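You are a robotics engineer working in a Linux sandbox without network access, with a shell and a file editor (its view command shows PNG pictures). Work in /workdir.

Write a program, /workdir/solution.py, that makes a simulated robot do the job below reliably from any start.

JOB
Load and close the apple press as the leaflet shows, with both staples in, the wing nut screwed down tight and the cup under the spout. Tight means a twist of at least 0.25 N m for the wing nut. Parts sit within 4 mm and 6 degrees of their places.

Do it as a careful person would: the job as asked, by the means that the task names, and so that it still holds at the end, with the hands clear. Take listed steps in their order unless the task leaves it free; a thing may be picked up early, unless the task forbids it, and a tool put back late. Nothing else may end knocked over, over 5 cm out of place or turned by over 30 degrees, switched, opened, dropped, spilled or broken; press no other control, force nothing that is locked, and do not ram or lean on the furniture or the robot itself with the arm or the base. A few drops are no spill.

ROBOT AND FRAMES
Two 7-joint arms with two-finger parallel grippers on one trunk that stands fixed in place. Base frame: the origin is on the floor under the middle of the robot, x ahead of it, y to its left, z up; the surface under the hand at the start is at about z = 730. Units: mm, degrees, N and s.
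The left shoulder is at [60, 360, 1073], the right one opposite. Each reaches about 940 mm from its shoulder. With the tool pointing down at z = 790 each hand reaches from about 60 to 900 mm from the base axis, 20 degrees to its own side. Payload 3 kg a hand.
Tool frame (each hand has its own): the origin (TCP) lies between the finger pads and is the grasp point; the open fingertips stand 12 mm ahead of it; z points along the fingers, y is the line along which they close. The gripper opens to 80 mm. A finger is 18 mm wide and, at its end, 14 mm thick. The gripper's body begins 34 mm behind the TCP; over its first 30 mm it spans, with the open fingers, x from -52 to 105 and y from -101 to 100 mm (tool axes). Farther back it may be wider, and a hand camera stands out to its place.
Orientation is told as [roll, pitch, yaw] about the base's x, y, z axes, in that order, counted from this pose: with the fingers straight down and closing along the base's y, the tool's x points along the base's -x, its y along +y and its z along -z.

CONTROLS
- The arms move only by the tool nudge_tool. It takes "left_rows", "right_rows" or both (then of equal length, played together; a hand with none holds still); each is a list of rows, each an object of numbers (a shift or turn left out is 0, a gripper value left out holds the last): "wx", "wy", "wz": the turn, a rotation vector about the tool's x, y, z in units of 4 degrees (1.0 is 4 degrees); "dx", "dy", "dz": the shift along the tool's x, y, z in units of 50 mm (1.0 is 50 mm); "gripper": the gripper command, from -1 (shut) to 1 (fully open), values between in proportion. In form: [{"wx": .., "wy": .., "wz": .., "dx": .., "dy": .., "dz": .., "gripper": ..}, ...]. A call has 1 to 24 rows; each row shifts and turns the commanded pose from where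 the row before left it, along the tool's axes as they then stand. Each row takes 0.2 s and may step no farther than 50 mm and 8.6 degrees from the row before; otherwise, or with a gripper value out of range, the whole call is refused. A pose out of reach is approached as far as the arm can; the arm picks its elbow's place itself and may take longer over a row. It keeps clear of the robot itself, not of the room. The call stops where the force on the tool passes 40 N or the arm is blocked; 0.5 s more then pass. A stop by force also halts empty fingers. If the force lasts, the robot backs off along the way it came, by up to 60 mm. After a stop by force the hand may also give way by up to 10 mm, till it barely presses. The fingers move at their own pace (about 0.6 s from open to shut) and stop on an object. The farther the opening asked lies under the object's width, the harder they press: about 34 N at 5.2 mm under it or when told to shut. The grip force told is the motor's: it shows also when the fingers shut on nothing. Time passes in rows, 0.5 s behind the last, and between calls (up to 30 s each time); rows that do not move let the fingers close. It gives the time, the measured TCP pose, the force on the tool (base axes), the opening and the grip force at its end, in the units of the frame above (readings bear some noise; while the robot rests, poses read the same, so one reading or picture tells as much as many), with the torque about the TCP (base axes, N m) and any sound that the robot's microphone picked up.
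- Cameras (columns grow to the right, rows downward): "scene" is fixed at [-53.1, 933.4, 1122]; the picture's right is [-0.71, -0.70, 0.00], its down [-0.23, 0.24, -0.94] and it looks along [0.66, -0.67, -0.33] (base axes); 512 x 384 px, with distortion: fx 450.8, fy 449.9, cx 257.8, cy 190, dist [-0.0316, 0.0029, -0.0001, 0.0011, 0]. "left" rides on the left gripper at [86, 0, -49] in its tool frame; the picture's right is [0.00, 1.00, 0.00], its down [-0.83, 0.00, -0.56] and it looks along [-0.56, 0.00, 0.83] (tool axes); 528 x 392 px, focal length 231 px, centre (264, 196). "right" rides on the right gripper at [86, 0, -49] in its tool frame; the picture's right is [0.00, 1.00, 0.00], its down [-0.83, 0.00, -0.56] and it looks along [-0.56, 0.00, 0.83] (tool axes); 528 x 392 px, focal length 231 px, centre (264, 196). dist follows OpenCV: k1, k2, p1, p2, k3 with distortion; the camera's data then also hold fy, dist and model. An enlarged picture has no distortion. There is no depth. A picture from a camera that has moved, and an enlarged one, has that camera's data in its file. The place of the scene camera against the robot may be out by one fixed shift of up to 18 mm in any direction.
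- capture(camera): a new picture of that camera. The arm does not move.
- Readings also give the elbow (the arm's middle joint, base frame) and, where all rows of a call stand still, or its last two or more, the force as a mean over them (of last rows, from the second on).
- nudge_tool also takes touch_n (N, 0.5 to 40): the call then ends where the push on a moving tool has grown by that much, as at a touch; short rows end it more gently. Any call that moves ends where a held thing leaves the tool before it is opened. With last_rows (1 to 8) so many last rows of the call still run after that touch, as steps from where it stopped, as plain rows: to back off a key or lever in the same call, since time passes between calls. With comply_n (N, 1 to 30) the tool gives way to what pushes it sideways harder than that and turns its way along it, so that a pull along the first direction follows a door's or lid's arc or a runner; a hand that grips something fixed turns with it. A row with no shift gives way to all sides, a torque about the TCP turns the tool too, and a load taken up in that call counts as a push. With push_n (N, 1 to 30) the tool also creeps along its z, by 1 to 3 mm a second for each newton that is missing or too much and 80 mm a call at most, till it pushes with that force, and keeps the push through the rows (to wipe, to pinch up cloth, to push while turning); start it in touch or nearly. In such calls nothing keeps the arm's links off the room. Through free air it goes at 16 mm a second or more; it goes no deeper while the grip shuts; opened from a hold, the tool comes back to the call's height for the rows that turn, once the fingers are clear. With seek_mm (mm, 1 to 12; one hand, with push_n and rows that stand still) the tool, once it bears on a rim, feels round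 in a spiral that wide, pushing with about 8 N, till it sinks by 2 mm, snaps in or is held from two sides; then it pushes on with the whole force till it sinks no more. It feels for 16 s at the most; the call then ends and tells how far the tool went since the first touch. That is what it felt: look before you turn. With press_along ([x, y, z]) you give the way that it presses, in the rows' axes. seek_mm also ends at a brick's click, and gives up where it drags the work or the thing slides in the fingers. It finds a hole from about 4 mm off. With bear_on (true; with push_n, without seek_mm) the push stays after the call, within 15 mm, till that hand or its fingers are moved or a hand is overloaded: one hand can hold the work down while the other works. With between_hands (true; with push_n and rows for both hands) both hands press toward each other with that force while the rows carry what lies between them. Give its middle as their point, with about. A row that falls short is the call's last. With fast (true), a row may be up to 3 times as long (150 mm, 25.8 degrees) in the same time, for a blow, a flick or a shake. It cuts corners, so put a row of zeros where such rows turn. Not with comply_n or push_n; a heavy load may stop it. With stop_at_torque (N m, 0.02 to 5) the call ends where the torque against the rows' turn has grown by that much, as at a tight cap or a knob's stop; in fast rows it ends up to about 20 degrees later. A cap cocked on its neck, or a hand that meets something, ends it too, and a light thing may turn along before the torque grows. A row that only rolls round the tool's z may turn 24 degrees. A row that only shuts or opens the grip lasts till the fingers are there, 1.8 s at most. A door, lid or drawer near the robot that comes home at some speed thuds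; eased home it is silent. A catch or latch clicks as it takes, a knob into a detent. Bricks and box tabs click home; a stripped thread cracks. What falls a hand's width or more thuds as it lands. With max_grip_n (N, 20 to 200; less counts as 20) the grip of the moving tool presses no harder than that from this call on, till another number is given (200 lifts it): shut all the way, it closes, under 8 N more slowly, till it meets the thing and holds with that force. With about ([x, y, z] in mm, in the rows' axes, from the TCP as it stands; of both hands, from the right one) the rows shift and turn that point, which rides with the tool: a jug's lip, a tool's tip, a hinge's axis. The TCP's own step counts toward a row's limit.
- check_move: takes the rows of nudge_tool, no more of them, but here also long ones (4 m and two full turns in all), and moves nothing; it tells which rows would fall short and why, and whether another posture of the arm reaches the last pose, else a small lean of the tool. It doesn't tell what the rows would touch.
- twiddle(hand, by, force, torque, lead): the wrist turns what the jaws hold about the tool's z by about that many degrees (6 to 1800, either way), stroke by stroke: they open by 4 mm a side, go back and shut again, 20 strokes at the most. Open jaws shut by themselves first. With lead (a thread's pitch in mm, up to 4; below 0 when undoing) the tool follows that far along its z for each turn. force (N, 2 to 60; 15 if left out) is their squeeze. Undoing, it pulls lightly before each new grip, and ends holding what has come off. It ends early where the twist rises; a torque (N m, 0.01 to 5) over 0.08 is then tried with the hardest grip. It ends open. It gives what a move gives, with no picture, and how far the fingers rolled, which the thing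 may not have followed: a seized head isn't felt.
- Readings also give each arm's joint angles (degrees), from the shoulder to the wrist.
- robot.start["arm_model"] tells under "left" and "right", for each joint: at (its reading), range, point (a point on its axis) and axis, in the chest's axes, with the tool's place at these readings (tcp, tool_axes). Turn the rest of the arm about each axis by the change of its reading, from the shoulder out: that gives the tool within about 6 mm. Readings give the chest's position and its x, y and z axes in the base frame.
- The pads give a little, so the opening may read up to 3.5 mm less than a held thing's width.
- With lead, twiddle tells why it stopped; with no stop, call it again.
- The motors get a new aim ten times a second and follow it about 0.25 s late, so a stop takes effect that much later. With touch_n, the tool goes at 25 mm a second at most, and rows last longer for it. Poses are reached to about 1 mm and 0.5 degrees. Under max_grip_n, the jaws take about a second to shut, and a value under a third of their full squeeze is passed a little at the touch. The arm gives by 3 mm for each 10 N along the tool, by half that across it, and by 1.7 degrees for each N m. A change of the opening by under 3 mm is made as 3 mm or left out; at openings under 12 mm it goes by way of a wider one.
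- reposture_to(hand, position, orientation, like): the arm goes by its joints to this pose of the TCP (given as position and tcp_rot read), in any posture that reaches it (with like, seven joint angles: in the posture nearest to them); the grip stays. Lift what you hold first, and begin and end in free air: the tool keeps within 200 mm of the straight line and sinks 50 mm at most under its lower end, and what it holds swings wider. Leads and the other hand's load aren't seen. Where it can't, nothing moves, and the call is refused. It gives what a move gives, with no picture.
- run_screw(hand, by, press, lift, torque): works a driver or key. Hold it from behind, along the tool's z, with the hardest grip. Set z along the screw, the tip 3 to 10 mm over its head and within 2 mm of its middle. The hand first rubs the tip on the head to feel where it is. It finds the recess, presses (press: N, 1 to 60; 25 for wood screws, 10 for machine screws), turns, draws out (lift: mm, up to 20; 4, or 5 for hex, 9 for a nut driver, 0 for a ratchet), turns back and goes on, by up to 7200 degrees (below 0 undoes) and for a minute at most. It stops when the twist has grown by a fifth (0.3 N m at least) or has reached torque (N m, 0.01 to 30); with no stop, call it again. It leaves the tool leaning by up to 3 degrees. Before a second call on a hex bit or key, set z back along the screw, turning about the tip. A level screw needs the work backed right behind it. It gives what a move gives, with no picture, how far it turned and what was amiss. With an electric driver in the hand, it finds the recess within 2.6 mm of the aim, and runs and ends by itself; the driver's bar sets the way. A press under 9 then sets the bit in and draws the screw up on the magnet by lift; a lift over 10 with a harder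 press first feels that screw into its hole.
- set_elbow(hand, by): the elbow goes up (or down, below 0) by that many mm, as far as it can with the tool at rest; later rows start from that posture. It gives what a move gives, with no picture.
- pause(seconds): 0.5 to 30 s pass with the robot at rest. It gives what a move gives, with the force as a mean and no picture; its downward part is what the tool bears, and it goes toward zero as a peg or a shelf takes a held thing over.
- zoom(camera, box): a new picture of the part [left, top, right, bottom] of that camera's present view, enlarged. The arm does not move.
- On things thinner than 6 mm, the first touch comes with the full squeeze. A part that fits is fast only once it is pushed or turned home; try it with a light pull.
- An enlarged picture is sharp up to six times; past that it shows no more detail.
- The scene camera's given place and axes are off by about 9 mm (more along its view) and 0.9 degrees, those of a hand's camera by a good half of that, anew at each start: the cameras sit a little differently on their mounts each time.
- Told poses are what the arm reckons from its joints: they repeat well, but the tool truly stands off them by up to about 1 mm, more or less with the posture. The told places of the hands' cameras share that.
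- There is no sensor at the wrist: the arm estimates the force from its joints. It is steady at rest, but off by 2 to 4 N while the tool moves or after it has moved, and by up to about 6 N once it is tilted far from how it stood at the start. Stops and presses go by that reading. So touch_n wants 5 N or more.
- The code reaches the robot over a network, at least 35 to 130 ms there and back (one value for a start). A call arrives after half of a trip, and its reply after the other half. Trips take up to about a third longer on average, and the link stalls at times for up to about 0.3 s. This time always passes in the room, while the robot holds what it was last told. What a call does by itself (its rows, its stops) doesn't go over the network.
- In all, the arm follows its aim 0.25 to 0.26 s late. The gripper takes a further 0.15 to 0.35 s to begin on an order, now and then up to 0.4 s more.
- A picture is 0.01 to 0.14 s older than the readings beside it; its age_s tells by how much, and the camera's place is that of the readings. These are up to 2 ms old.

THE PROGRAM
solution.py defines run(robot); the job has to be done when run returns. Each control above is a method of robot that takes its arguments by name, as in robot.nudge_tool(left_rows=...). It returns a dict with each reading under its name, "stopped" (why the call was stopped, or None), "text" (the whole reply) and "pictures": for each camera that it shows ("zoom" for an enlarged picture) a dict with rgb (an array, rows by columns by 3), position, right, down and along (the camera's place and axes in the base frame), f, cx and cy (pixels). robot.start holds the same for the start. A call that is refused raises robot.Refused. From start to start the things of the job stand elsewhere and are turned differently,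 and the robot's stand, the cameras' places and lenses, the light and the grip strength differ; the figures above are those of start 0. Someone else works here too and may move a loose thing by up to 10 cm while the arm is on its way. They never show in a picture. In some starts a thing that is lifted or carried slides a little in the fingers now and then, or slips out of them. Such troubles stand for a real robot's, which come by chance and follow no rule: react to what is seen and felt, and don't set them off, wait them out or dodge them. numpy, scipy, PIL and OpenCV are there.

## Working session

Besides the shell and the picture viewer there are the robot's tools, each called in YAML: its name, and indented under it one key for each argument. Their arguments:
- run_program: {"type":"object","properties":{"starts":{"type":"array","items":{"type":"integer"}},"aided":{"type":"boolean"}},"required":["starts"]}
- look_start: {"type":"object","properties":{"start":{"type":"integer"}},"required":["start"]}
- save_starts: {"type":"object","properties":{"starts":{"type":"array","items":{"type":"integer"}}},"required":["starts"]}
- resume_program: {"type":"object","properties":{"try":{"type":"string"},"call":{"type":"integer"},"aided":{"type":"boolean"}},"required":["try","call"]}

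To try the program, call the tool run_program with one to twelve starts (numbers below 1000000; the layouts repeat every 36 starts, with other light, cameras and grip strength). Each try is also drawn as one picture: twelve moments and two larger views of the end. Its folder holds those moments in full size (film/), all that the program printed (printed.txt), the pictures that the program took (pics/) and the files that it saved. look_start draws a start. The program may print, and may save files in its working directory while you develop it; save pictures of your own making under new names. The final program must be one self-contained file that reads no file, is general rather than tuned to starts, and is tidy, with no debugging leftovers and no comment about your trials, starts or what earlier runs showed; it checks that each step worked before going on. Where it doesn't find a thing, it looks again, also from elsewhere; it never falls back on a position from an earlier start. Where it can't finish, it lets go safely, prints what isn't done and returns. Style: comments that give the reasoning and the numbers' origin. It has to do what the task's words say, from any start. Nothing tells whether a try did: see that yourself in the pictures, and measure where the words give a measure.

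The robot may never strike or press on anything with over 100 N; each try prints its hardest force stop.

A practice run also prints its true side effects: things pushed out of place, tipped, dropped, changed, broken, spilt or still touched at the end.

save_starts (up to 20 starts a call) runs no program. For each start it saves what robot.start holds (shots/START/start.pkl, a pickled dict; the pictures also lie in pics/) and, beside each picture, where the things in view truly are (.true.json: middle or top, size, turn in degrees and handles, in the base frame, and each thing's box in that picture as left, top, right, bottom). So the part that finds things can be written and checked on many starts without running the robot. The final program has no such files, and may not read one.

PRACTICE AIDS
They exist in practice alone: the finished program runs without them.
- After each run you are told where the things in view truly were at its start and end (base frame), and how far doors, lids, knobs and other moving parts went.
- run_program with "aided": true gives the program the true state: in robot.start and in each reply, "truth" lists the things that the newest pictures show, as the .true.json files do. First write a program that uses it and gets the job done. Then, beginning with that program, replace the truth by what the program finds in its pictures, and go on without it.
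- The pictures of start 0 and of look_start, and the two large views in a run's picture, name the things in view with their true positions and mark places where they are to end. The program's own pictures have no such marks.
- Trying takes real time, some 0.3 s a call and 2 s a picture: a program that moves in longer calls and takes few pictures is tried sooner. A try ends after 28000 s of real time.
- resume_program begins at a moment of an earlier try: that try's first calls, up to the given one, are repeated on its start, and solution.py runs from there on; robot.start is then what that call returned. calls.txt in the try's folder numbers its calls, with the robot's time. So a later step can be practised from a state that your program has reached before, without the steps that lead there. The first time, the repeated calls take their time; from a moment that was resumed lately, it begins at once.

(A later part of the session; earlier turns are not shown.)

```bash
cd /workdir; cat dev/src/40_hands.py; sed -n 1,200p dev/src/60_job.py
```

```text
# ---------------------------------------------------------------- moving the hands

class Link:
    """The robot, with the latest of each reading."""

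    def __init__(self, robot):
        self.robot, self.readings = robot, dict(robot.start)

    def call(self, tool, **arguments):
        try:
            reply = getattr(self.robot, tool)(**arguments)
        except self.robot.Refused as refusal:
            raise Trouble(f"{tool} was refused: {refusal}") from None
        self.readings.update(reply)
        return reply


def rows_along(start, way, step, turn):
    """Rows from start through the frames of the way, at most step mm and turn degrees each."""
    rows = []
    for goal in way:
        distance, angle = apart(start, goal)
        count = int(np.ceil(max(distance / step, angle / turn, 1e-6)))
        poses = [between(start, goal, k / count) for k in range(count + 1)]
        for before, after in zip(poses, poses[1:]):
            change = inv(before) @ after
            values = map(float, [*change[:3, 3] / 50, *rotvec(change[:3, :3]) / 4])
            rows.append(dict(zip(("dx", "dy", "dz", "wx", "wy", "wz"), values)))
        start = goal
    return rows


class Hand:
    TOUCH = 7.0  # clear of the 2 to 4 N by which the force of a moving arm is off

    def __init__(self, link, name):
        self.link, self.name = link, name
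        self.arm, self.camera = Arm(link.readings, name), Camera()
        self.thing, self.grip, self.held = None, None, None  # what it holds, how, and that thing's frame in the tool's

    def reading(self, key):
        return np.array(self.link.readings[f"{self.name}_{key}"], float)

    @property
    def pose(self):
        axes = Rotation.from_euler("xyz", self.reading("tcp_rot"), degrees=True).as_matrix() @ DOWN
        return frame(self.reading("position"), axes)

    @property
    def joints(self):
        return self.reading("joint angles")

    @property
    def width(self):
        return float(self.reading("grip_width"))

    def load(self):
        return load_of(self.thing.kind, self.held, self.width) if self.thing else finger_points(80)

    def tool_for(self, pose):
        """The tool's frame that puts the held thing at this pose."""
        return pose @ inv(self.held)

    def look(self):
        picture = self.link.call("capture", camera=self.name)["pictures"][self.name]
        self.check_hold()
        return View(picture, self.camera, self.pose, self.width)

    def play(self, rows, **options):
        """Plays any number of rows and tells why they stopped, if they did."""
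        for first in range(0, len(rows), 24):
            stopped = self.link.call("nudge_tool", **{f"{self.name}_rows": rows[first:first + 24]}, **options)["stopped"]
            self.check_hold("left the tool" in (stopped or ""))
            if stopped:
                return stopped
        return None

    def check_hold(self, slipped=False):
        if self.thing:
            self.thing.pose = self.pose @ self.held
            if slipped or self.width < 2:
                thing, self.thing = self.thing, None
                raise Lost(thing, "slipped out of the fingers")

    def move(self, *way, step=40.0, turn=8.0):
        stopped = self.play(rows_along(self.pose, way, step, turn))
        distance, angle = apart(self.pose, way[-1])
        if stopped or distance > 8 or angle > 3:
            raise Trouble(f"the {self.name} hand ended {distance:.0f} mm short ({stopped or 'out of reach'})")

    def feel(self, goal, step=5.0, touch=TOUCH):
        """Moves gently towards the goal and tells whether something was touched on the way."""
        return bool(self.play(rows_along(self.pose, [goal], step, 2.0), touch_n=touch))

    def settle(self, goal):
        """The joints stick by up to 1 mm; a few more steps take that out."""
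        for _ in range(3):
            distance, angle = apart(self.pose, goal)
            if distance < 0.45 and angle < 0.35:
                return
            self.move(goal, step=10.0, turn=3.0)

    def reaches(self, way):
        reply = self.link.call("check_move", **{f"{self.name}_rows": rows_along(self.pose, way, 1000.0, 90.0)})
        return "every row is in reach" in reply["text"]

    def reposture(self, goal, joints):
        angles = Rotation.from_matrix(goal[:3, :3] @ DOWN).as_euler("xyz", degrees=True)
        self.link.call("reposture_to", hand=self.name, position=goal[:3, 3].tolist(),
                       orientation=angles.tolist(), like=joints.tolist())
        self.check_hold()

    def jaws(self, opening):
        self.play([{"gripper": float(np.clip(opening / 40 - 1, -1, 1))}])

    def roll(self, angle, step, **options):
        count = int(np.ceil(abs(angle) / step))
        return self.play([{"wz": float(angle / count / 4)}] * count, **options)

    def come_to(self, thing, grip):
        """Feels the last of the way to a grip. Beside a flat part the fingertips may just touch the table."""
        tool = thing.pose @ grip.tool
        if not self.feel(tool):
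            self.settle(tool)
        elif apart(self.pose, tool)[0] > 2.5:
            raise Trouble(f"the {self.name} hand touched something on its way to the {thing.kind.name}", thing)

    def grasp(self, thing, grip):
        self.jaws(0)
        if abs(self.width - grip.width) > (4 if grip.exact else 9):
            raise Trouble(f"the jaws shut to {self.width:.0f} mm on the {thing.kind.name}, not to {grip.width:.0f}", thing)
        self.thing, self.grip, self.held = thing, grip, inv(self.pose) @ thing.pose

    def lower(self, pose, fall=0.0):
        """Lowers the held part by feel to about this pose and tells whether it got down there."""
        tool = self.tool_for(pose)
        if not (self.pose[2, 3] > tool[2, 3] + fall + 7 and self.feel(shifted(tool, z=fall + 6), step=4.0)):
            self.feel(shifted(tool, z=-10), step=1.2)
        return self.pose[2, 3] - tool[2, 3] < fall + 2.8

    def let_go(self, by):
        self.thing = None
        self.jaws(self.width + by)


# ---------------------------------------------------------------- the job

# Where the hands survey the table from, 360 mm above it: x, y, heading and lean.
STATIONS = {"right": [(680, -300, 0, 0), (640, -60, 25, 0), (450, -380, -70, 20), (450, -60, 60, 20), (560, -200, 160, 20)],
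            "left": [(680, 250, 0, 0), (640, 600, 25, 0), (430, 620, 70, 20), (450, 200, -60, 20), (560, 400, -160, 20)]}
OTHER_STATIONS = {"right": [(720, -160, -30, 0), (600, -460, -100, 10), (400, -220, 0, 15), (560, -20, 110, 15)],
                  "left": [(720, 440, 30, 0), (580, 720, 100, 10), (400, 420, 0, 15), (580, 120, -110, 15)]}
# The parts that are easiest to tell come first; what is known is left out of the later searches.
SEARCH_ORDER = (STAND, PLATE, NUT, BOARD, LEAFLET, HOLDER, BASKET, BAG, BLOCK, CUP, STAPLE)
NEARBY = 210.0  # a thing is moved by 100 mm at most, and one that falls may roll about as far again
SEEN, GONE = 0.45, 0.3  # an outline's support: a thing in its place has over 0.5, bare table under 0.2
IN_HAND = [(1.5, 0.5, 1, 1, 2, 1), (5, 0.5, 5, 2, 6, 3)]  # spreads in the tool's axes: as gripped, and slid
ASKEW = (3, 3, 4, 4, 4, 3)  # the spread of a part that may have caught on an edge
OFF_SHIFT, OFF_TURN = 2.6, 4.5  # the task's 4 mm and 6 degrees, less the cameras' error
TIGHT = 0.8  # N m: the task's 0.25, with room for a reading that is off by 0.2
MOST_ATTEMPTS = 18  # for one part: transfers, stages on the way, and recoveries


class Job:
    def __init__(self, link):
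        self.hands = {name: Hand(link, name) for name in HANDS}
        self.planner = Planner({name: hand.arm for name, hand in self.hands.items()})
        self.steps = leaflet_steps()
        self.things, self.table = [], None
        self.setbacks = Counter()  # for each choice of hand and grip

    # ------------------------------------------------------------ what is where

    def all_of(self, kind):
        return [thing for thing in self.things if thing.kind is kind]

    @property
    def stand(self):
        return self.all_of(STAND)[0]

    def press(self):
        return self.all_of(STAND) + [thing for thing in self.things if thing.place]

    def loose(self, *kinds):
        return [thing for thing in besides(self.things, *self.press()) if not kinds or thing.kind in kinds]

    def missing(self):
        return [kind for kind in SEARCH_ORDER if len(self.all_of(kind)) < kind.count]

    def undone(self):
        """The open places of each step that is not done, in the leaflet's order."""
        steps = [besides(step, *(thing.place for thing in self.things)) for step in self.steps]
        return [places for places in steps if places]

    def relief(self, hand):
        return Relief(besides(self.things, hand.thing))

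    def misfit(self, thing, place):
        """How far a part is off its place, as a share of what is allowed."""
        errors, middle = [], thing.kind.shape.middle
        for pose in place.poses():
            own = inv(self.stand.pose @ pose) @ thing.pose
            turn = norm(rotvec(own[:3, :3])) if place.period else tilt_of(own)
            errors.append(max(norm(apply(own, middle) - middle) / OFF_SHIFT, turn / OFF_TURN))
        return min(errors)

    def adopt(self):
        """Counts the parts of the present step that sit in their places. The nut has to be tight as well."""
        for place in itertools.chain(*self.undone()[:1]):
            for part in self.loose(place.kind):
                if part.kind is not NUT and self.misfit(part, place) < 1:
                    part.place = place

    # ------------------------------------------------------------ getting about

    def travel(self, hand, path, joints=None, strain=None):
        """Brings the hand to the path's start, in a posture from which it can follow the rest."""
        arm, load, relief = hand.arm, hand.load(), self.relief(hand)
        pace = dict(step=30.0, turn=7.0) if hand.thing else {}
        if joints is None:
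            (joints,), (strain,) = arm.solve(path[:1], relief)
        cost, way, _ = arm.best_way(hand.joints, hand.pose, path, relief, load)
        # A change of posture swings the hand about, so with a load it is the last resort.
        if cost < (IMPOSSIBLE if hand.thing else min(strain + 1.6, IMPOSSIBLE)) and hand.reaches(way):
            return hand.move(*way, **pace)
        gate = arm.gate(path[0])
        cost, way, joints = arm.best_way(joints, path[0], [gate], relief, load)
        if cost >= IMPOSSIBLE:
            raise Trouble(f"the {hand.name} hand finds no way")
        self.rise(hand)
        hand.reposture(gate, joints)
        hand.move(*way[::-1], path[0], **pace)

    def rise(self, hand):
        hand.move(*hand.arm.best_way(hand.joints, hand.pose, [hand.arm.gate(hand.pose)], self.relief(hand), hand.load())[1])

    def park(self, hand):
        """Beside its own shoulder the hand is out of the other arm's way."""
        side = np.sign(hand.arm.shoulder[1])
        pose = frame((270, 620 * side, TABLE + 430), tool_axes(50 * side, 0))
        if apart(hand.pose, pose)[0] > 20:
            self.travel(hand, [pose])

    def call_up(self, name):
        for hand in self.hands.values():
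            if hand.name != name:
                self.park(hand)
        return self.hands[name]

    # ------------------------------------------------------------ looking

    def tour(self, name, tools):
        """The views of one hand from those of the frames that it gets to."""
        hand, views = self.call_up(name), []
        hand.jaws(80)
        for tool in tools:
            try:
                self.travel(hand, [tool])
            except Trouble as trouble:
                print(f"One view is left out: {trouble}.")
            else:
                views.append(hand.look())
        return views

    def survey(self):
        """Looks over the whole table, and again from elsewhere if something is missing."""
        views = []
        for stations in (STATIONS, OTHER_STATIONS):
            for name, spots in stations.items():
                views += self.tour(name, [frame((x, y, TABLE + 360), tool_axes(*angles)) for x, y, *angles in spots])
            if self.table is None:
                self.first_sight(views)
            else:
                self.recognise(views, WORKSPACE)
            if not self.missing():
                return

    def first_sight(self, views):
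        """The fingers show how each camera sits, the bare table its colour cast. All parts stand upright so far."""
        for hand in self.hands.values():
            own = [view for view in views if view.camera is hand.camera]
            for _ in range(2):
                fit(own, mount(hand.camera), [])
            hand.camera.tint = table_tint(own)
        self.table = table_outline(views)
        for kinds in (SEARCH_ORDER[:4], SEARCH_ORDER[4:-1]):
            self.find(views, kinds, WORKSPACE, fallen=False)
            # Each thing is seen from several sides, which also trims the cameras' places.
            bodies = [Body([thing], thing.slack(5)) for thing in self.things]
            refine(views, bodies + [mount(hand.camera) for hand in self.hands.values()], self.things, (4, 3, 2, 1.5))
        self.find(views, [STAPLE], WORKSPACE, fallen=False)

    def find(self, views, kinds, window, fallen):
        for kind in kinds:
            seats = [self.stand.pose @ pose for places in self.undone()[:1] for place in places
                     for pose in place.poses() if place.kind is kind and self.all_of(STAND)]
            seats += [holder.pose @ frame((0, side * HOLDER_SEAT, HOLDER_TOP - PRONG))
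                      for holder in self.all_of(HOLDER) for side in (1, -1) if kind is STAPLE]
            finder = Finder(views, kind, self.things, self.table, window)
            self.things += finder.find(seats, fallen and bool(kind.upright.choices))[:kind.count - len(self.all_of(kind))]

    def recognise(self, views, window):
        """Checks the things that the views show, and looks for those that are missing."""
        if self.all_of(STAND):
            self.find_press(views, window)
        for thing in self.loose():
            if self.support_of(views, thing, least=80) < SEEN:
                self.things.remove(thing)
        # A part that falls may shift those that were put on last.
        for step in [step for step in self.steps if step not in self.undone()][-1:]:
            for part in [thing for thing in self.things if thing.place in step and thing.kind is not NUT]:
                if self.support_of(views, part, least=80) < GONE or self.misfit(part, part.place) > 1.3:
                    part.place = None
        self.find(views, self.missing(), window, fallen=True)
        if self.all_of(STAND):
            self.adopt()

    def look_around(self, trouble):
        """Looks from several sides at the thing that a trouble was about, or at where it was last."""
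        thing, others = trouble.thing, besides(self.things, trouble.thing)
        lost = isinstance(trouble, Lost) and thing in self.loose()
        if lost:
            # The hand keeps clear of where it would have come down.
            thing.pose = shifted(thing.pose, z=-max(Relief(others).clearance([thing.pose], thing.kind.points, 0)[0], 0))
        try:
            views = self.tour(*self.planner.viewpoints(thing.middle(), Relief(self.things)))
        finally:
            self.things = others if lost else self.things
        if views:
            self.recognise(views, thing.middle()[:2] + [[-NEARBY], [NEARBY]])

    def support_of(self, views, thing, least=25):
        """Measures a thing anew and tells its outline's support; 1 if too little of it is in sight to doubt it."""
        share = locate(views, [thing], self.things, [thing.slack(3)], least=least)
        if share is None:
            return 1.0
        if thing.pose[2, 3] > TABLE + BASE_TOP / 2:
            askew = Thing(thing.kind, thing.pose)
            better = locate(views, [askew], besides(self.things, thing), [ASKEW], least=least) or 0.0
            if better > share + 0.1 and askew.rest.tilt(askew.pose) > LEVEL:
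                thing.pose, share = askew.pose, better
        return share
```

```bash
cd /workdir; sed -n 200,530p dev/src/60_job.py
```

```text
    def measure_press(self, views):
        share = locate(views, self.press(), self.things, [level(0.8, 0.25), level(2.5, 1)], self.stand.pose, least=60)
        if share is not None and share < GONE:
            raise Lost(self.stand)

    def find_press(self, views, window):
        try:
            self.measure_press(views)
        except Lost:
            guesses = Finder(views, STAND, self.loose(), self.table, window).guesses(STAND.upright, [0], 4)
            locate(views, self.press(), self.things, [level(8, 5)], starts=[self.stand.pose, *guesses])

    def measure_held(self, hand):
        """Takes a picture, measures how the part lies in the fingers and gives the view."""
        view = hand.look()
        thing, last = hand.thing, hand.thing.pose
        thing.pose = view.tool @ inv(hand.grip.seated)
        share = locate([view], [thing], self.things, IN_HAND, view.tool, [thing.pose, last])
        if share is not None and share < GONE:
            raise Trouble(f"the {thing.kind.name} does not lie in the fingers as it was gripped")
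        hand.held = inv(view.tool) @ thing.pose
        return view

    # ------------------------------------------------------------ taking and giving

    def take(self, hand, plan):
        thing, grip = plan.thing, plan.grip
        self.travel(hand, plan.path, plan.joints, plan.strain)
        if not hand.reaches(plan.path[1:]):
            raise Trouble(f"the {hand.name} arm cannot follow the way for the {thing.kind.name}")
        hand.jaws(plan.opening)
        views, planned = [hand.look()], thing.middle()
        if self.support_of(views, thing) < SEEN:
            raise Lost(thing)
        for other in besides(self.loose(), thing):
            if norm(other.middle() - planned) < 260 and self.support_of(views, other, least=80) < GONE:
                raise Lost(other)
        hand.move(shifted(thing.pose @ grip.tool, z=HOVER - 10))
        hand.come_to(thing, grip)
        # One more look, since the thing may have been moved during the way down.
        if (locate([hand.look()], [Thing(thing.kind, thing.pose)], besides(self.things, thing), [thing.slack(2)]) or 1) < GONE:
            raise Lost(thing)
        if thing.kind is BLOCK and grip.exact:
            self.check_side(hand, thing, grip)
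        hand.grasp(thing, grip)
        hand.move(shifted(hand.pose, z=LIFT), step=12.0)
        self.measure_held(hand)

    def check_side(self, hand, block, grip):
        """A block is 24 mm wide and 22 high. Which side is up is hard to see, but the jaws tell."""
        hand.jaws(0)
        if abs(hand.width - (24 + BLOCK_HEIGHT - grip.width)) < 0.8:
            (rest,) = besides(BLOCK.rests, block.rest)
            block.pose = block.pose @ inv(block.rest.centred) @ rest.centred
            raise Trouble("the block lies on its other side")

    def hand_over(self, giver, meeting):
        """Brings the held part to the meeting and gives the other hand, which then holds it."""
        thing, taker, grip = giver.thing, self.hands[meeting.hand], meeting.grip
        self.travel(giver, [giver.tool_for(pose) for pose in (meeting.outside(), meeting.above(), meeting.at())])
        self.measure_held(giver)
        if hands_clash(inv(giver.held), giver.width, grip.tool, grip.width, 2.0):
            raise Trouble(f"the {thing.kind.name} has slid too far for the other hand to take it")
        self.travel(taker, [backed(meeting.at() @ grip.tool, back) for back in (WAIT, WAIT / 2, 0)])
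        taker.jaws(grip.width + OPENINGS[1] + 4)
        try:
            giver.move(giver.tool_for(meeting.at()), step=30.0)
            self.measure_held(giver)
            for back in (WAIT / 2, 45):
                taker.move(backed(thing.pose @ grip.tool, back), step=25.0)
                giver.check_hold()
                scene = self.things + [Thing(GRIPPER, giver.pose), *fingers_at(giver.pose, giver.width)]
                locate([taker.look()], [thing], scene, [(1.5,) * 6])
            taker.come_to(thing, grip)
            taker.grasp(thing, grip)
            giver.let_go(OPENINGS[1])
        finally:
            # The empty hand backs away first, and then out of the other's way.
            empty = giver if taker.thing else taker
            empty.jaws(empty.width + RELEASE * (empty is taker))
            empty.move(backed(empty.pose, 30), step=8.0)
            empty.move(backed(empty.pose, WAIT - 60))
            self.park(empty)
        self.measure_held(taker)
        return taker

    def give(self, hand, goal):
        """Carries the held part to the goal and lowers it there; it is still held afterwards."""
        self.travel(hand, [hand.tool_for(pose) for pose in (goal.outside(), goal.above(), goal.at())])
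        if goal.place:
            self.measure_press([self.measure_held(hand)])
        # What catches on an edge is lifted and tried again a little to the side.
        for aside in ((0, 0), (0, 0), (1.5, 0), (0, 1.5), (-1.5, 0), (0, -1.5)):
            hand.move(hand.tool_for(goal.above()), step=15.0)
            view = self.measure_held(hand)
            if goal.place:
                self.measure_press([view])
            if goal.place and hand.thing.kind is STAPLE:
                down = self.pin(hand, goal, view, aside)
            else:
                hand.settle(hand.tool_for(goal.at(*aside, goal.rise)))
                down = hand.lower(goal.at(*aside), goal.fall)
            if down:
                return
            hand.move(at_height(hand.pose, hand.tool_for(goal.above())[2, 3]), step=12.0)
        raise Trouble(f"the {hand.thing.kind.name} does not go down where it should", goal.stand)

    def pin(self, hand, goal, view, aside):
        """Puts a staple into the lugs and tells whether it went down.

        The halves may stand too far apart for both prongs at once. So the staple tilts, one
        prong goes in a little and draws its half up, and the other one follows as it rights itself.
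        """
        halves, level_pose = self.all_of(BASKET), goal.at()
        refine([view], [Body([half], level(1.5, 1.5)) for half in halves], self.things)
        holes = np.vstack([apply(half.pose, [(x, HOLE_Y, LUG_TOP) for x in (HOLE_X, -HOLE_X)]) for half in halves])
        holes = apply(inv(level_pose), holes + self.stand.pose[:3, :2] @ aside)
        lead, other = sorted(holes[np.argsort(norm(holes, axis=1))[:2]], key=lambda hole: -abs(hole[1]))
        side = np.sign(lead[1])
        line = (lead - other) / norm(lead - other)
        axes = rot([0, 0, -np.degrees(np.arcsin(side * line[0]))])

        def staple(tip, height, tilt):
            """The staple's frame with the leading tip at a height over a point."""
            return level_pose @ frame(tip + [0, 0, height], axes @ rot([-side * tilt, 0, 0])) @ frame((0, -side * HOLE_Y, 0))

        hand.move(hand.tool_for(staple(lead, 6, 15)), step=10.0, turn=4.0)
        hand.settle(hand.tool_for(staple(lead, 3, 15)))
        drawn = other + 2 * HOLE_Y * line
        for pose in (staple(lead, -4, 15), staple(drawn, -4, 15), staple(drawn, -5, 0), staple(drawn, -16, 0)):
            if hand.feel(hand.tool_for(pose), step=1.0):
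                return False
        # With both prongs in, the staple takes the halves along to the middle.
        hand.feel(hand.tool_for(goal.at(z=PRONG - 18)), step=1.0)
        return hand.lower(hand.pose @ hand.held @ frame((0, 0, 18 - PRONG)))

    def release(self, hand, pose, ease=0.0):
        """Lets go of the part, which then stands at about this pose, and gives two views of it."""
        thing = hand.thing
        if ease:
            hand.move(shifted(hand.pose, z=ease))
        hand.let_go(RELEASE + 2)
        thing.pose = pose
        hand.move(shifted(hand.pose, z=HOVER / 2), step=10.0)
        views = [hand.look()]
        hand.move(shifted(hand.pose, z=HOVER / 2))
        return views + [hand.look()]

    def free_spot(self, hand):
        return self.planner.free_spot(hand.name, hand.grip, hand.thing, self.relief(hand), self.table)

    def transfer(self, plan):
        hand, thing, goal = self.call_up(plan.hand), plan.thing, plan.goal
        self.take(hand, plan)
        if isinstance(goal, Meeting):
            hand = self.hand_over(hand, goal)
            goal = goal.onward or self.free_spot(hand)
        self.give(hand, goal)
        if thing.kind is NUT and goal.place:
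            thing.pose = upright(*hand.pose[:2, 3], hand.pose[2, 3] - hand.grip.tool[2, 3], yaw_of(hand.pose @ hand.held))
            hand.thing = None
            return self.screw_down(hand, thing, goal.place)
        # The finger inside a basket half rests on the bag and would drag it along as it opens.
        views = self.release(hand, goal.at(), 2.0 * (thing.kind is BASKET and bool(goal.place)))
        if goal.place:
            self.measure_press(views)
        if self.support_of(views, thing) < GONE:
            raise Lost(thing)
        self.adopt()
        thing.detours += not thing.place
        if goal.place and not thing.place:
            raise Trouble(f"the {thing.kind.name} seems to be off its place", thing)

    # ------------------------------------------------------------ the wing nut

    def screw_down(self, hand, nut, place):
        """Turns the nut, which is on the screw and in the jaws, down in half turns till it is tight."""
        for _ in range(20):  # 12 mm at a pitch of 2 mm are 12 half turns
            before = hand.pose
            tight = self.stroke(hand)
            sunk = before[2, 3] - hand.pose[2, 3]
            nut.pose = upright(*nut.pose[:3, 3] - [0, 0, sunk], yaw_of(nut.pose) + yaw_of(hand.pose @ inv(before)))
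            hand.jaws(56)
            hand.move(shifted(hand.pose, z=34))
            if tight and nut.pose[2, 3] - (self.stand.pose @ place.pose)[2, 3] > 5:
                raise Trouble("the wing nut jams above the plate", nut)
            if tight:
                nut.place = place
                return
            hand.roll(-180, 22.5)
            self.grip_nut(hand, nut)
        raise Trouble("the wing nut does not get tight", nut)

    def grip_nut(self, hand, nut):
        """The pads may slip on the hub, so the wings are looked at anew.

        The fingers come down 35 degrees ahead, close behind the wings, which they push once it gets hard.
        """
        foot = nut.pose[:3, 3]
        locate([hand.look()], [nut], self.things, [level(1, 3), level(1, 20)])
        nut.pose = upright(*foot, yaw_of(nut.pose))
        heading = yaw_of(hand.pose @ frame(axes=DOWN))
        tool = frame(foot + [0, 0, 21], tool_axes(heading + wrap(yaw_of(nut.pose) - 35 - heading, 180), 0))
        hand.move(shifted(tool, z=30))
        if hand.feel(tool):
            raise Trouble("the fingers touched the wing nut on their way down", nut)
        hand.settle(tool)
        hand.jaws(0)

    def stroke(self, hand):
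        """Turns as far as the wrist goes, pushing lightly; tells whether the nut got tight."""
        for _ in range(8):
            room = hand.arm.roll_room(hand.joints)
            if room > 8 and hand.roll(min(room, 240), 10, push_n=5, stop_at_torque=0.5):
                # The torque reads true only at rest, so the last of the way goes in small steps.
                for _ in range(4):
                    hand.roll(4, 2)
                    if hand.reading("wrist_torque")[2] > TIGHT:
                        hand.roll(-2, 2)
                        return True
        return False

    def resume_nut(self, nut, place):
        """Goes back to a nut that is on the screw already."""
        takes = self.planner.takes([nut.pose], [choice for choice in NUT.upright.choices if choice[1].exact], Relief(self.things))[0]
        if not takes:
            raise Trouble("no hand gets at the wing nut", nut)
        name, grip = min(takes, key=lambda choice: takes[choice][1])
        hand = self.call_up(name)
        hand.jaws(56)
        self.travel(hand, [shifted(nut.pose @ grip.tool, z=34)])
        self.grip_nut(hand, nut)
        self.screw_down(hand, nut, place)

    # ------------------------------------------------------------ all steps

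    def advance(self, places):
        """One transfer towards filling one of the places."""
        parts = self.loose(places[0].kind)
        if parts[0].kind is NUT and norm(apply(inv(self.stand.pose), parts[0].middle())[:2]) < 4:
            return self.resume_nut(parts[0], places[0])
        # A part that lies on the press but not in its place is in the others' way.
        parts = [part for part in parts if norm(part.middle()[:2] - self.stand.pose[:2, 3]) < 115] or parts
        goals = [Goal(pose, place, self.stand) for place in places for pose in place.poses()]
        plans = self.planner.choose(self.things, parts, goals, self.table)
        if not plans:
            raise Trouble(f"no grip brings the {parts[0].kind.name} to its place", parts[0])
        plan = min(plans, key=lambda plan: plan.cost + self.setbacks[plan.hand, plan.grip])
        try:
            self.transfer(plan)
        except Trouble:
            self.setbacks[plan.hand, plan.grip] += 1
            raise

    def set_down(self, hand):
        """Puts down, by feel, what the hand still holds after a trouble."""
        thing = hand.thing
        hand.feel(shifted(hand.pose, z=LIFT), step=10.0, touch=15.0)
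        goal = self.free_spot(self.call_up(hand.name))
        self.travel(hand, [hand.tool_for(goal.at(z=2 * LIFT)), hand.tool_for(goal.at())])
        hand.lower(goal.at())
        self.release(hand, goal.at())
        return Trouble(f"the {thing.kind.name} was put down", thing)

    def clear_hands(self):
        """Opens the hands a little and takes them up."""
        for hand in self.hands.values():
            if hand.pose[2, 3] < TABLE + SCREW_TOP + 80:
                hand.let_go(RELEASE)
                hand.feel(shifted(hand.pose, z=HOVER), step=10.0, touch=15.0)
                self.rise(hand)

    def recover(self, troubles):
        """Frees the hands and looks at what the troubles were about."""
        troubles += [self.set_down(hand) for hand in self.hands.values() if hand.thing]
        self.clear_hands()
        while troubles:
            trouble = troubles.pop()
            if trouble.thing in self.things:
                self.look_around(trouble)
        if self.missing():
            self.survey()

    def work(self):
        for hand in self.hands.values():
            hand.move(at_height(hand.pose, TABLE + 370))
        self.survey()
        self.load()

    def load(self):
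        troubles, attempts = [], Counter()
        while self.undone():
            places = self.undone()[0]
            kind = places[0].kind
            attempts[tuple(places)] += 1
            if attempts[tuple(places)] > MOST_ATTEMPTS:
                raise Trouble(f"the {kind.name} does not get into its place")
            if not troubles and not (self.all_of(STAND) and self.loose(kind)):
                raise Trouble(f"the {(kind if self.all_of(STAND) else STAND).name} is not to be seen")
            try:
                if troubles:
                    self.recover(troubles)
                else:
                    self.advance(places)
            except Trouble as trouble:
                print(f"Looking again: {trouble}.")
                troubles.append(trouble)

    def leave(self):
        for hand in self.hands.values():
            if hand.thing:
                self.set_down(hand)
        self.clear_hands()
        for hand in self.hands.values():
            self.park(hand)


def carry_out(job):
    for action in (job.work, job.leave):
        try:
            action()
        except Trouble as trouble:
            print(f"Giving up: {trouble}.")
    undone = ", ".join(place.kind.name for places in job.undone() for place in places)
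    print(f"Not done, since these are not in place: {undone}." if undone else
          "The press is loaded and closed, the wing nut is tight and the cup is under the spout.")


def run(robot):
    carry_out(Job(Link(robot)))
```

```bash
cd /workdir; cat dev/src/50_vision.py
```

```text
# ---------------------------------------------------------------- measuring in pictures

FAR = 5000.0  # the depth of a pixel that shows nothing known
DRAWS = np.vstack([np.zeros(6), np.random.default_rng(0).normal(size=(799, 6))])  # trial steps of a search


def sample(image, pixels):
    """The image's values at an array of pixels; 0 outside it."""
    shape = pixels.shape[:-1] + image.shape[2:]
    if not pixels.size:
        return np.zeros(shape)
    return cv2.remap(image, np.float32(pixels).reshape(len(pixels), -1, 2), None, cv2.INTER_LINEAR).reshape(shape)


def doubled(normals):
    """Directions with their angle doubled, so that both signs of a contrast count alike."""
    x, y = normals[..., 0], normals[..., 1]
    return np.stack([x * x - y * y, 2 * x * y], -1)


def edges_of(colours):
    """Two fields of doubled directions: the edges' energy, and thin edges of strength 0 to 1."""
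    dx, dy = (cv2.Sobel(colours, cv2.CV_32F, *order) / 8 for order in ((1, 0), (0, 1)))
    energy = np.dstack([(dx * dx - dy * dy).sum(2), (2 * dx * dy).sum(2)])
    size = norm(energy, axis=2) + 1e-6
    slope, angle = np.sqrt(size), np.arctan2(energy[..., 1], energy[..., 0]) / 2
    crest = cv2.Canny(np.int16(100 * slope * np.cos(angle)), np.int16(100 * slope * np.sin(angle)), 1, 1, L2gradient=True)
    return energy, energy * ((crest > 0) * strength(slope, cv2.GaussianBlur(colours[..., 0], (0, 0), 2)) / size)[..., None]


def strength(slope, brightness):
    """0 for the grain and the table's mottling (under 1.5 % a pixel), 1 for a plain edge (5 %)."""
    return np.clip((slope / (brightness + 30) - 0.015) / 0.035, 0, 1)


def spread_out(thin, blur):
    """Thin edges blurred so that they keep their strength in their middle."""
    return cv2.GaussianBlur(thin, (0, 0), blur) * np.float32(blur * np.sqrt(2 * np.pi))


def tints_of(rgb):
    """Red against green and green against blue, as logarithms: shade hardly changes them."""
    logs = np.log(rgb + 6)
    return logs[..., :2] - logs[..., 1:]


class Camera:
    """How a hand camera truly sits against its told place, and the tint of the table in it."""

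    def __init__(self):
        self.pose = np.eye(4)
        self.tint = None


class View:
    """A hand camera's picture, with the fingers that stand in it."""

    def __init__(self, picture, camera, tool, opening):
        self.camera, self.tool, self.fingers = camera, tool, fingers_at(tool, opening)
        axes = np.array([picture["right"], picture["down"], picture["along"]]).T
        self.told = frame(picture["position"], Rotation.from_matrix(axes).as_matrix())
        self.focal, self.centre = picture["f"], np.array([picture["cx"], picture["cy"]]) - 0.5
        rgb = cv2.GaussianBlur(np.float32(picture["rgb"]), (0, 0), 0.8)
        self.tints = cv2.GaussianBlur(tints_of(rgb), (0, 0), 1.0)
        self.colours = rgb @ np.float32([[0.33, 1.2, 0], [0.34, -1.35, 1.2], [0.33, 0, -1.45]])
        self.energy, self.thin = edges_of(self.colours)
        self.blurred, self.likenesses = {}, {}
        # inside leaves out the border and the gripper's body, which reaches in from below.
        self.inside = np.pad(np.ones(np.subtract(rgb.shape[:2], 6), np.float32), 3)
        cv2.fillConvexPoly(self.inside, self.hull(apply(tool, box(-20, 20, -100, 100, -60, -34))), 0)

    @cached_property
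    def free(self):
        """The part of the picture that is inside and not behind the fingers."""
        mask = self.inside.copy()
        for finger in self.fingers:
            for solid in FINGER.solids:
                corners = solid.corners[:, None] + 1.2 * box(-1, 1, -1, 1, -1, 1)
                cv2.fillConvexPoly(mask, self.hull(apply(finger.pose, corners.reshape(-1, 3))), 0)
        return mask

    @property
    def pose(self):
        return self.told @ self.camera.pose

    def hull(self, points):
        return cv2.convexHull(np.int32(np.rint(self.project(points))))

    def depths(self, things):
        """For each pixel how far off the nearest of the things is; 0 where the view is not free."""
        pixels = np.mgrid[:self.free.shape[0]:2, :self.free.shape[1]:2][::-1].transpose(1, 2, 0) + 0.5
        rays = np.dstack([(pixels - self.centre) / self.focal, np.ones(pixels.shape[:2])]) @ self.pose[:3, :3].T
        rays = (rays / norm(rays, axis=2, keepdims=True)).reshape(-1, 3)
        depths = np.min([np.full(len(rays), FAR)] + [thing.reach(self.pose[:3, 3], rays) for thing in things], 0)
        depths = cv2.resize(np.float32(depths).reshape(pixels.shape[:2]), self.free.shape[::-1], interpolation=0)
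        return self.free * cv2.erode(depths, np.ones((3, 3)))

    def sees(self, points, scene, mask):
        """Which points lie within the mask and behind nothing of the scene."""
        seen, eye = sample(mask, self.project(points)) > 0.99, self.pose[:3, 3]
        distance = norm(points - eye, axis=1)
        rays = (points - eye) / distance[:, None]
        for thing in scene:
            if seen.any():
                seen[seen] = thing.reach(eye, rays[seen]) > distance[seen] - 0.4
        return seen

    def project(self, points):
        local = apply(inv(self.pose), points)
        return local[..., :2] / np.maximum(local[..., 2:], 1.0) * self.focal + self.centre

    def rates(self, points, pivot):
        """How the points' pixels move with three shifts (per mm) and three turns (per degree) of the pivot."""
        axes = self.pose[:3, :3].T @ pivot[:3, :3]
        local = apply(inv(self.pose), points)
        turns = np.cross(axes.T, (local - apply(inv(self.pose), pivot[:3, 3]))[:, None]) * np.radians(1)
        moves = np.concatenate([np.broadcast_to(axes.T, turns.shape), turns], 1) / local[:, None, 2:]
        return self.focal * (moves[..., :2] - moves[..., 2:] * (local[:, :2] / local[:, 2:])[:, None])

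    def trace(self, thing, scene):
        """What is in sight of a thing's outline: points some 3 pixels apart, their pixels and normals."""
        points, directions = thing.kind.shape.outline(apply(inv(thing.pose), self.pose[:3, 3]), 3 / self.focal)
        points, directions = apply(thing.pose, points), directions @ thing.pose[:3, :3].T
        seen = self.sees(points, besides(scene, thing), self.inside if thing.kind is FINGERTIP else self.free)
        points, pixels = points[seen], self.project(points[seen])
        normals = (self.project(points + 0.1 * directions[seen]) - pixels)[:, ::-1] * [1, -1]
        return points, pixels, normals / (norm(normals, axis=1)[:, None] + 1e-9)

    def agreement(self, pixels, normals, blur):
        """How well edges within about blur pixels run across the normals, summed over the last axis."""
        if blur not in self.blurred:
            self.blurred[blur] = spread_out(self.thin, blur)
        return np.clip((sample(self.blurred[blur], pixels) * doubled(normals)).sum(-1), 0, 1).sum(-1)

    def edges(self, pixels, normals, reach):
        """How far along each normal the likeliest edge within reach lies, and its strength."""
        steps = np.arange(-int(reach) - 2.0, int(reach) + 3)
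        across = pixels[:, None] + steps[:, None] * normals[:, None]
        along = np.array([-1.5, 0, 1.5])[:, None] * (normals[:, ::-1] * [1, -1])[:, None, None]
        energy = sample(self.energy, across[:, :, None] + along).mean(2)
        slope = np.sqrt(np.maximum((energy * doubled(normals)[:, None]).sum(2), 0))
        before, peak, after = slope[:, :-2], slope[:, 1:-1], slope[:, 2:]
        places = steps[1:-1] + np.clip(0.5 * (after - before) / np.maximum(2 * peak - before - after, 1e-6), -0.5, 0.5)
        strong = strength(peak, sample(self.colours, across[:, 1:-1])[..., 0]) * ((peak >= before) & (peak > after))
        best = np.arange(len(pixels)), (strong * peak ** 0.3 * np.exp(-(places / reach) ** 2)).argmax(1)
        return places[best], strong[best]

    def likeness(self, kind):
        """0 to 1: the kind's hue within some 20 degrees, at half its saturation or more; for print, many edges."""
        if kind not in self.likenesses and kind.tint is None:
            self.likenesses[kind] = np.minimum(cv2.GaussianBlur(norm(self.thin, axis=2), (0, 0), 7) * 12, 1)
        elif kind not in self.likenesses:
            tint = (self.tints - self.camera.tint) @ np.complex64([1, 1j]) / complex(*kind.tint)
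            hue, saturation = np.angle(tint, deg=True) / 22, (np.abs(tint) - 0.25) / 0.35
            self.likenesses[kind] = np.float32(np.exp(-hue ** 2) * np.clip(saturation, 0, 1))
        return self.likenesses[kind]


class Body:
    """Things, or a camera, that may be off as one: by about spread, three shifts and three turns of the pivot."""

    def __init__(self, members, spread, pivot=None):
        self.members, self.spread = members, np.array(spread, float)
        self.pivot = frame(members[0].middle()) if pivot is None else pivot
        self.moved = np.zeros(6)  # in units of the spread

    def move(self, step):
        change = self.pivot @ twist(step * self.spread) @ inv(self.pivot)
        for member in self.members:
            member.pose = change @ member.pose
        self.pivot = change @ self.pivot
        self.moved += step


def level(shift, turn):
    """The spread of a thing that stands on something level."""
    return shift, shift, 0, 0, 0, turn


def mount(camera):
    """The task gives a hand camera's place and axes as off by about 5 mm and 0.5 degrees."""
    return Body([camera], (3, 3, 3, 0.35, 0.35, 0.35), camera.pose)


def sightings(views, bodies, scene):
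    """For each outline that the bodies move: its view, pixels and normals, and the pixels' rates."""
    slots = {member: k for k, body in enumerate(bodies) for member in body.members}
    spreads = np.array([body.spread for body in bodies])[..., None]
    for view in views:
        for thing in [member for member in slots if isinstance(member, Thing)] + view.fingers * (view.camera in slots):
            points, pixels, normals = view.trace(thing, scene)
            if len(points):
                rates = np.zeros((len(points), len(bodies), 6, 2))
                if thing in slots:
                    rates[:, slots[thing]] = view.rates(points, bodies[slots[thing]].pivot)
                if view.camera in slots:
                    rates[:, slots[view.camera]] = -view.rates(points, view.pose)
                yield view, pixels, normals, (rates * spreads).reshape(len(points), -1, 2)


def search(views, body, scene):
    """Moves the body, coarse to fine, to where its outline meets the most edges."""
    for share in (1.0, 0.4, 0.15):
        steps, score, count = share * DRAWS * (body.spread > 0), 0.0, 1e-6
        for view, pixels, normals, rates in sightings(views, [body], scene):
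            blur = 1.5 * 2 ** np.clip(np.rint(np.log2(share * np.median(norm(rates, axis=(1, 2))) / 5)), 0, 3)
            score += view.agreement(pixels[::3] + np.tensordot(steps, rates[::3], (1, 1)), normals[::3], blur)
            count += len(pixels[::3])
        body.move(steps[np.argmax(score / count - 0.004 * ((body.moved + steps) ** 2).sum(1))])


def refine(views, bodies, scene, reaches=(3.0, 2.0, 1.5)):
    """Least squares of the outlines against the nearest edges, for all bodies together."""
    for reach in reaches:
        rows = np.vstack([np.zeros((0, 6 * len(bodies) + 2))] + [
            np.column_stack([np.einsum("nki,ni->nk", rates, normals), *view.edges(pixels, normals, reach)])
            for view, pixels, normals, rates in sightings(views, bodies, scene)])
        rates, offsets, weights = rows[:, :-2], rows[:, -2], rows[:, -1]
        moved = np.concatenate([body.moved for body in bodies])
        step = np.zeros_like(moved)
        for _ in range(5):
            # Neighbouring points share the model's errors, so each counts as 2 pixels unsure.
            weighted = rates.T * weights / (1 + (2 * (offsets - rates @ step) / reach) ** 2) ** 2 / 2.0 ** 2
            step = np.linalg.solve(weighted @ rates + np.eye(len(step)), weighted @ offsets - moved)
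        for body, part in zip(bodies, step.reshape(-1, 6)):
            body.move(part)


def fit(views, body, scene):
    search(views, body, scene)
    refine(views, [body], scene)


def support(views, things, scene):
    """The share of the things' outlines in sight that lies on edges, and the number of their points."""
    found, count = 0.0, 0
    for view, thing in itertools.product(views, things):
        _, pixels, normals = view.trace(thing, scene)
        if len(pixels):
            offsets, weights = view.edges(pixels, normals, 2.0)
            found += weights @ np.exp(-(offsets / 1.5) ** 2)
            count += len(pixels)
    return found / max(count, 1), count


def locate(views, things, scene, spreads, pivot=None, starts=None, least=25):
    """Fits things that move as one and tells the support of the fit; None with no more than least points in sight.

    It tries each of the spreads from each start of the first thing. A later fit has to be clearly
    better than an earlier one, the more so the fewer points it rests on and the farther it went.
    """
    kept, own = things[0].pose, [inv(things[0].pose) @ thing.pose for thing in things]
    best, result = -np.inf, None

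    def put(pose):
        for thing, relative in zip(things, own):
            thing.pose = pose @ relative

    for spread, start in itertools.product(spreads, starts or [kept]):
        put(start)
        body = Body(things, spread, pivot)
        fit(views, body, scene)
        share, count = support(views, things, scene)
        merit = share - 0.006 * body.moved @ body.moved
        if count > least and merit > best + 0.04 + 4 / count:
            best, result, kept = merit, share, things[0].pose
    put(kept)
    return result


# ---------------------------------------------------------------- finding things

CELL = 3.0  # of the maps from above: about two pixels in the survey
FOUND = 0.73  # the merit of a part is over 0.8, that of a likeness on other things under 0.7
LEVEL = 6.0  # a fit that is free to tilt does so by up to 5 degrees on a part that lies level
WORKSPACE = np.array([[150.0, -660.0], [1050.0, 1020.0]])  # the corners of what the hands reach over the table


def grid_over(window, z):
    x, y = np.meshgrid(*(np.arange(low, high, CELL) for low, high in window.T))
    return np.dstack([x, y, np.full_like(x, z)])


def overhead(views, depths, layers, grid):
    """The mean of the views' layers over a level grid. What lies at that height lines up, all else blurs."""
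    total, weights = 0.0, 0.1
    for view, depth in zip(views, depths):
        pixels, rays = view.project(grid), grid - view.pose[:3, 3]
        distance = norm(rays, axis=2)
        weight = ((sample(depth, pixels) > distance) * (rays[..., 2] / distance) ** 2)[..., None]
        total, weights = total + weight * layers(view, pixels), weights + weight
    return np.float32(total / weights)


def table_tint(views):
    """Most of what the survey sees in the middle of the workspace is bare table."""
    grid = grid_over(WORKSPACE + [[150, 310], [-150, -420]], TABLE)
    return np.median(np.vstack([sample(view.tints, view.project(grid))[sample(view.free, view.project(grid)) > 0]
                                for view in views]), 0)


def table_outline(views):
    """The hull of the largest patch that has the table's tint."""
    grid = grid_over(WORKSPACE, TABLE)
    bare = overhead(views, [view.depths([]) for view in views], lambda view, pixels: norm(
        sample(view.tints, pixels) - view.camera.tint, axis=2, keepdims=True) < 0.06, grid)[..., 0] > 0.6
    bare = cv2.morphologyEx(np.uint8(bare), cv2.MORPH_OPEN, np.ones((7, 7)))
    patches = cv2.findContours(bare, cv2.RETR_EXTERNAL, cv2.CHAIN_APPROX_SIMPLE)[0]
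    return cv2.convexHull(max(patches, key=cv2.contourArea))[:, 0] * CELL + WORKSPACE[0]


def stencil(kind, pose, z):
    """A section of the part to match against maps of its colour and of edges; a perfect match gives 2."""
    size = CELL * int(kind.shape.radius / CELL + 5)
    grid = grid_over(np.array([[-size, -size], [size + 1, size + 1]]), z)
    inside = np.float32(kind.shape.holds(apply(inv(pose), grid), 1.2))
    around = cv2.dilate(inside, np.ones((7, 7))) - cv2.dilate(inside, np.ones((3, 3)))
    rim = edges_of(cv2.GaussianBlur(inside, (0, 0), 0.8)[..., None].repeat(3, 2))[0]
    return np.dstack([inside / inside.sum() - 0.6 * around / around.sum(), rim / norm(rim, axis=2).sum()])


def overlap(first, second):
    """Whether the first thing would reach into the second. Parts do sink into the stand, and prongs into holes."""
    core = first.kind.core[first.kind.core[:, 2] > PRONG] if first.kind is STAPLE else first.kind.core
    inside = second.kind.shape.holds(apply(inv(second.pose) @ first.pose, core), 0.0)
    return second.kind is not STAND and inside.mean() > 0.06


class Finder:
    """Looks in some views for a kind of part besides the known things, within a window of the table."""

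    STEP = 8.0  # between the heights at which a fallen part is looked for

    def __init__(self, views, kind, known, table, window):
        self.views, self.kind, self.known, self.window = views, kind, known, window
        self.depths, self.relief, self.maps = [view.depths(known) for view in views], Relief(known), {}
        grid = grid_over(window, TABLE)
        inside = cv2.fillConvexPoly(np.zeros(grid.shape[:2], np.uint8), np.int32((table - window[0]) / CELL), 1)
        self.inside = cv2.erode(inside, np.ones((7, 7)))[..., None]
        self.floor = np.float32(self.relief.under(grid, 0) - TABLE)

    def map_at(self, z):
        """The part's colour and the edges at a height above the table."""
        def layers(view, pixels):
            edges = spread_out(edges_of(sample(view.colours, pixels))[1], 1.2)
            return np.dstack([sample(view.likeness(self.kind), pixels), edges])

        z = 2 * round(z / 2)
        if z not in self.maps:
            self.maps[z] = self.inside * overhead(self.views, self.depths, layers, grid_over(self.window, TABLE + z))
        return self.maps[z]

    def guesses(self, rest, lifts, count):
        """The likeliest frames of the part in this rest, lifted off the table by one of the lifts."""
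        stencils = [[stencil(self.kind, rest.at(0, 0, 0, yaw), z) for yaw in rest.yaws] for z in rest.levels]
        border = len(stencils[0][0]) // 2
        # A part can only lie as high as something near it holds it up.
        highest = cv2.dilate(self.floor, cv2.getStructuringElement(cv2.MORPH_ELLIPSE, (2 * border - 9,) * 2))
        scores, heights = np.zeros((2, len(rest.yaws), *self.floor.shape), np.float32)
        for lift in lifts:
            room = (self.floor < lift + self.STEP)[..., None]
            maps = [cv2.copyMakeBorder(room * self.map_at(lift + z), *[border] * 4, cv2.BORDER_CONSTANT) for z in rest.levels]
            score = np.mean([[cv2.matchTemplate(one, each, cv2.TM_CCORR) for each in turned]
                             for one, turned in zip(maps, stencils)], 0) * (lift < highest + self.STEP / 2)
            heights[score > scores], scores = lift, np.maximum(score, scores)
        for _ in range(count):
            turn, row, column = best = np.unravel_index(scores.argmax(), scores.shape)
            yield rest.at(*(self.window[0] + CELL * np.array([column, row])), TABLE + heights[best], rest.yaws[turn])
            turns = np.arange(turn - 4, turn + 5) % len(scores)
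            scores[turns, max(row - 6, 0):row + 7, max(column - 6, 0):column + 7] = 0

    def level_fits(self, pose):
        guess = Thing(self.kind, pose)
        turn = 6 if guess.rest.period else 0
        search(self.views, Body([guess], level(5 + self.kind.shape.radius / 15, turn)), self.known)
        # A basket half also matches well when it is turned by one stave.
        for staves in (0, 1, -1) if guess.rest is BASKET.upright else (0,):
            thing = Thing(self.kind, guess.pose @ upright(0, 0, 0, staves * STAVE_PITCH))
            refine(self.views, [Body([thing], level(4, turn))], self.known)
            yield thing

    def free_fit(self, pose):
        thing = Thing(self.kind, pose)
        for spread in ((5, 5, 6, 14, 14, 8), (3, 3, 3, 5, 5, 4)):
            fit(self.views, Body([thing], spread), self.known)
        return thing

    def merit(self, thing):
        """Mainly the outline's support, and the share of the surface in sight that has the right colour."""
        share, count = support(self.views, [thing], self.known)
        points = apply(thing.pose, self.kind.points)
        colours = np.concatenate([sample(view.likeness(self.kind), view.project(points[view.sees(points, self.known, view.free)]))
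                                  for view in self.views])
        return share * count / (count + 15) + 0.4 * colours.sum() / (len(colours) + 1)

    def held_up(self, thing):
        """Whether the thing lies on something, and not in it."""
        gap = self.relief.clearance([thing.pose], self.kind.points, 4)[0]
        return gap < 5 and apply(thing.pose, self.kind.shape.corners)[:, 2].min() > TABLE - 5

    def candidates(self, seats, fallen):
        """Fitted parts, each with how much less it counts: a fit that is free to tilt matches more easily."""
        for pose in seats:
            thing = Thing(self.kind, pose)
            refine(self.views, [Body([thing], thing.slack(2))], self.known)
            yield thing, 0.0
        for rest in self.kind.rests if fallen else self.kind.rests[:1]:
            if rest is not STAPLE.upright:
                for pose in self.guesses(rest, [0], 4 if fallen else 2 * self.kind.count + 4):
                    yield from ((thing, 0.0) for thing in self.level_fits(pose))
            for pose in self.guesses(rest, np.arange(0, self.floor.max() + self.STEP, self.STEP), 8) if fallen else ():
                thing = self.free_fit(pose)
                lying = thing.pose @ inv(thing.rest.centred)
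                if tilt_of(lying) < LEVEL and abs(lying[2, 3] - TABLE) < 4:
                    yield from ((thing, 0.0) for thing in self.level_fits(thing.rest.at(*lying[:2, 3], TABLE, yaw_of(lying))))
                elif self.held_up(thing):
                    yield thing, 0.06

    def find(self, seats=(), fallen=False):
        """The parts in sight, the surest first: upright on the table or at one of the seats, or if fallen, anyhow."""
        ranked = [(self.merit(thing) - doubt, thing) for thing, doubt in self.candidates(seats, fallen)]
        found, least = [], FOUND - 0.15 * (self.kind is CUP)  # the white cup gains little by its colour
        for merit, thing in sorted(ranked, key=lambda pair: -pair[0]):
            if merit > least and not any(overlap(thing, other) for other in self.known + found):
                found.append(thing)
        return found
```

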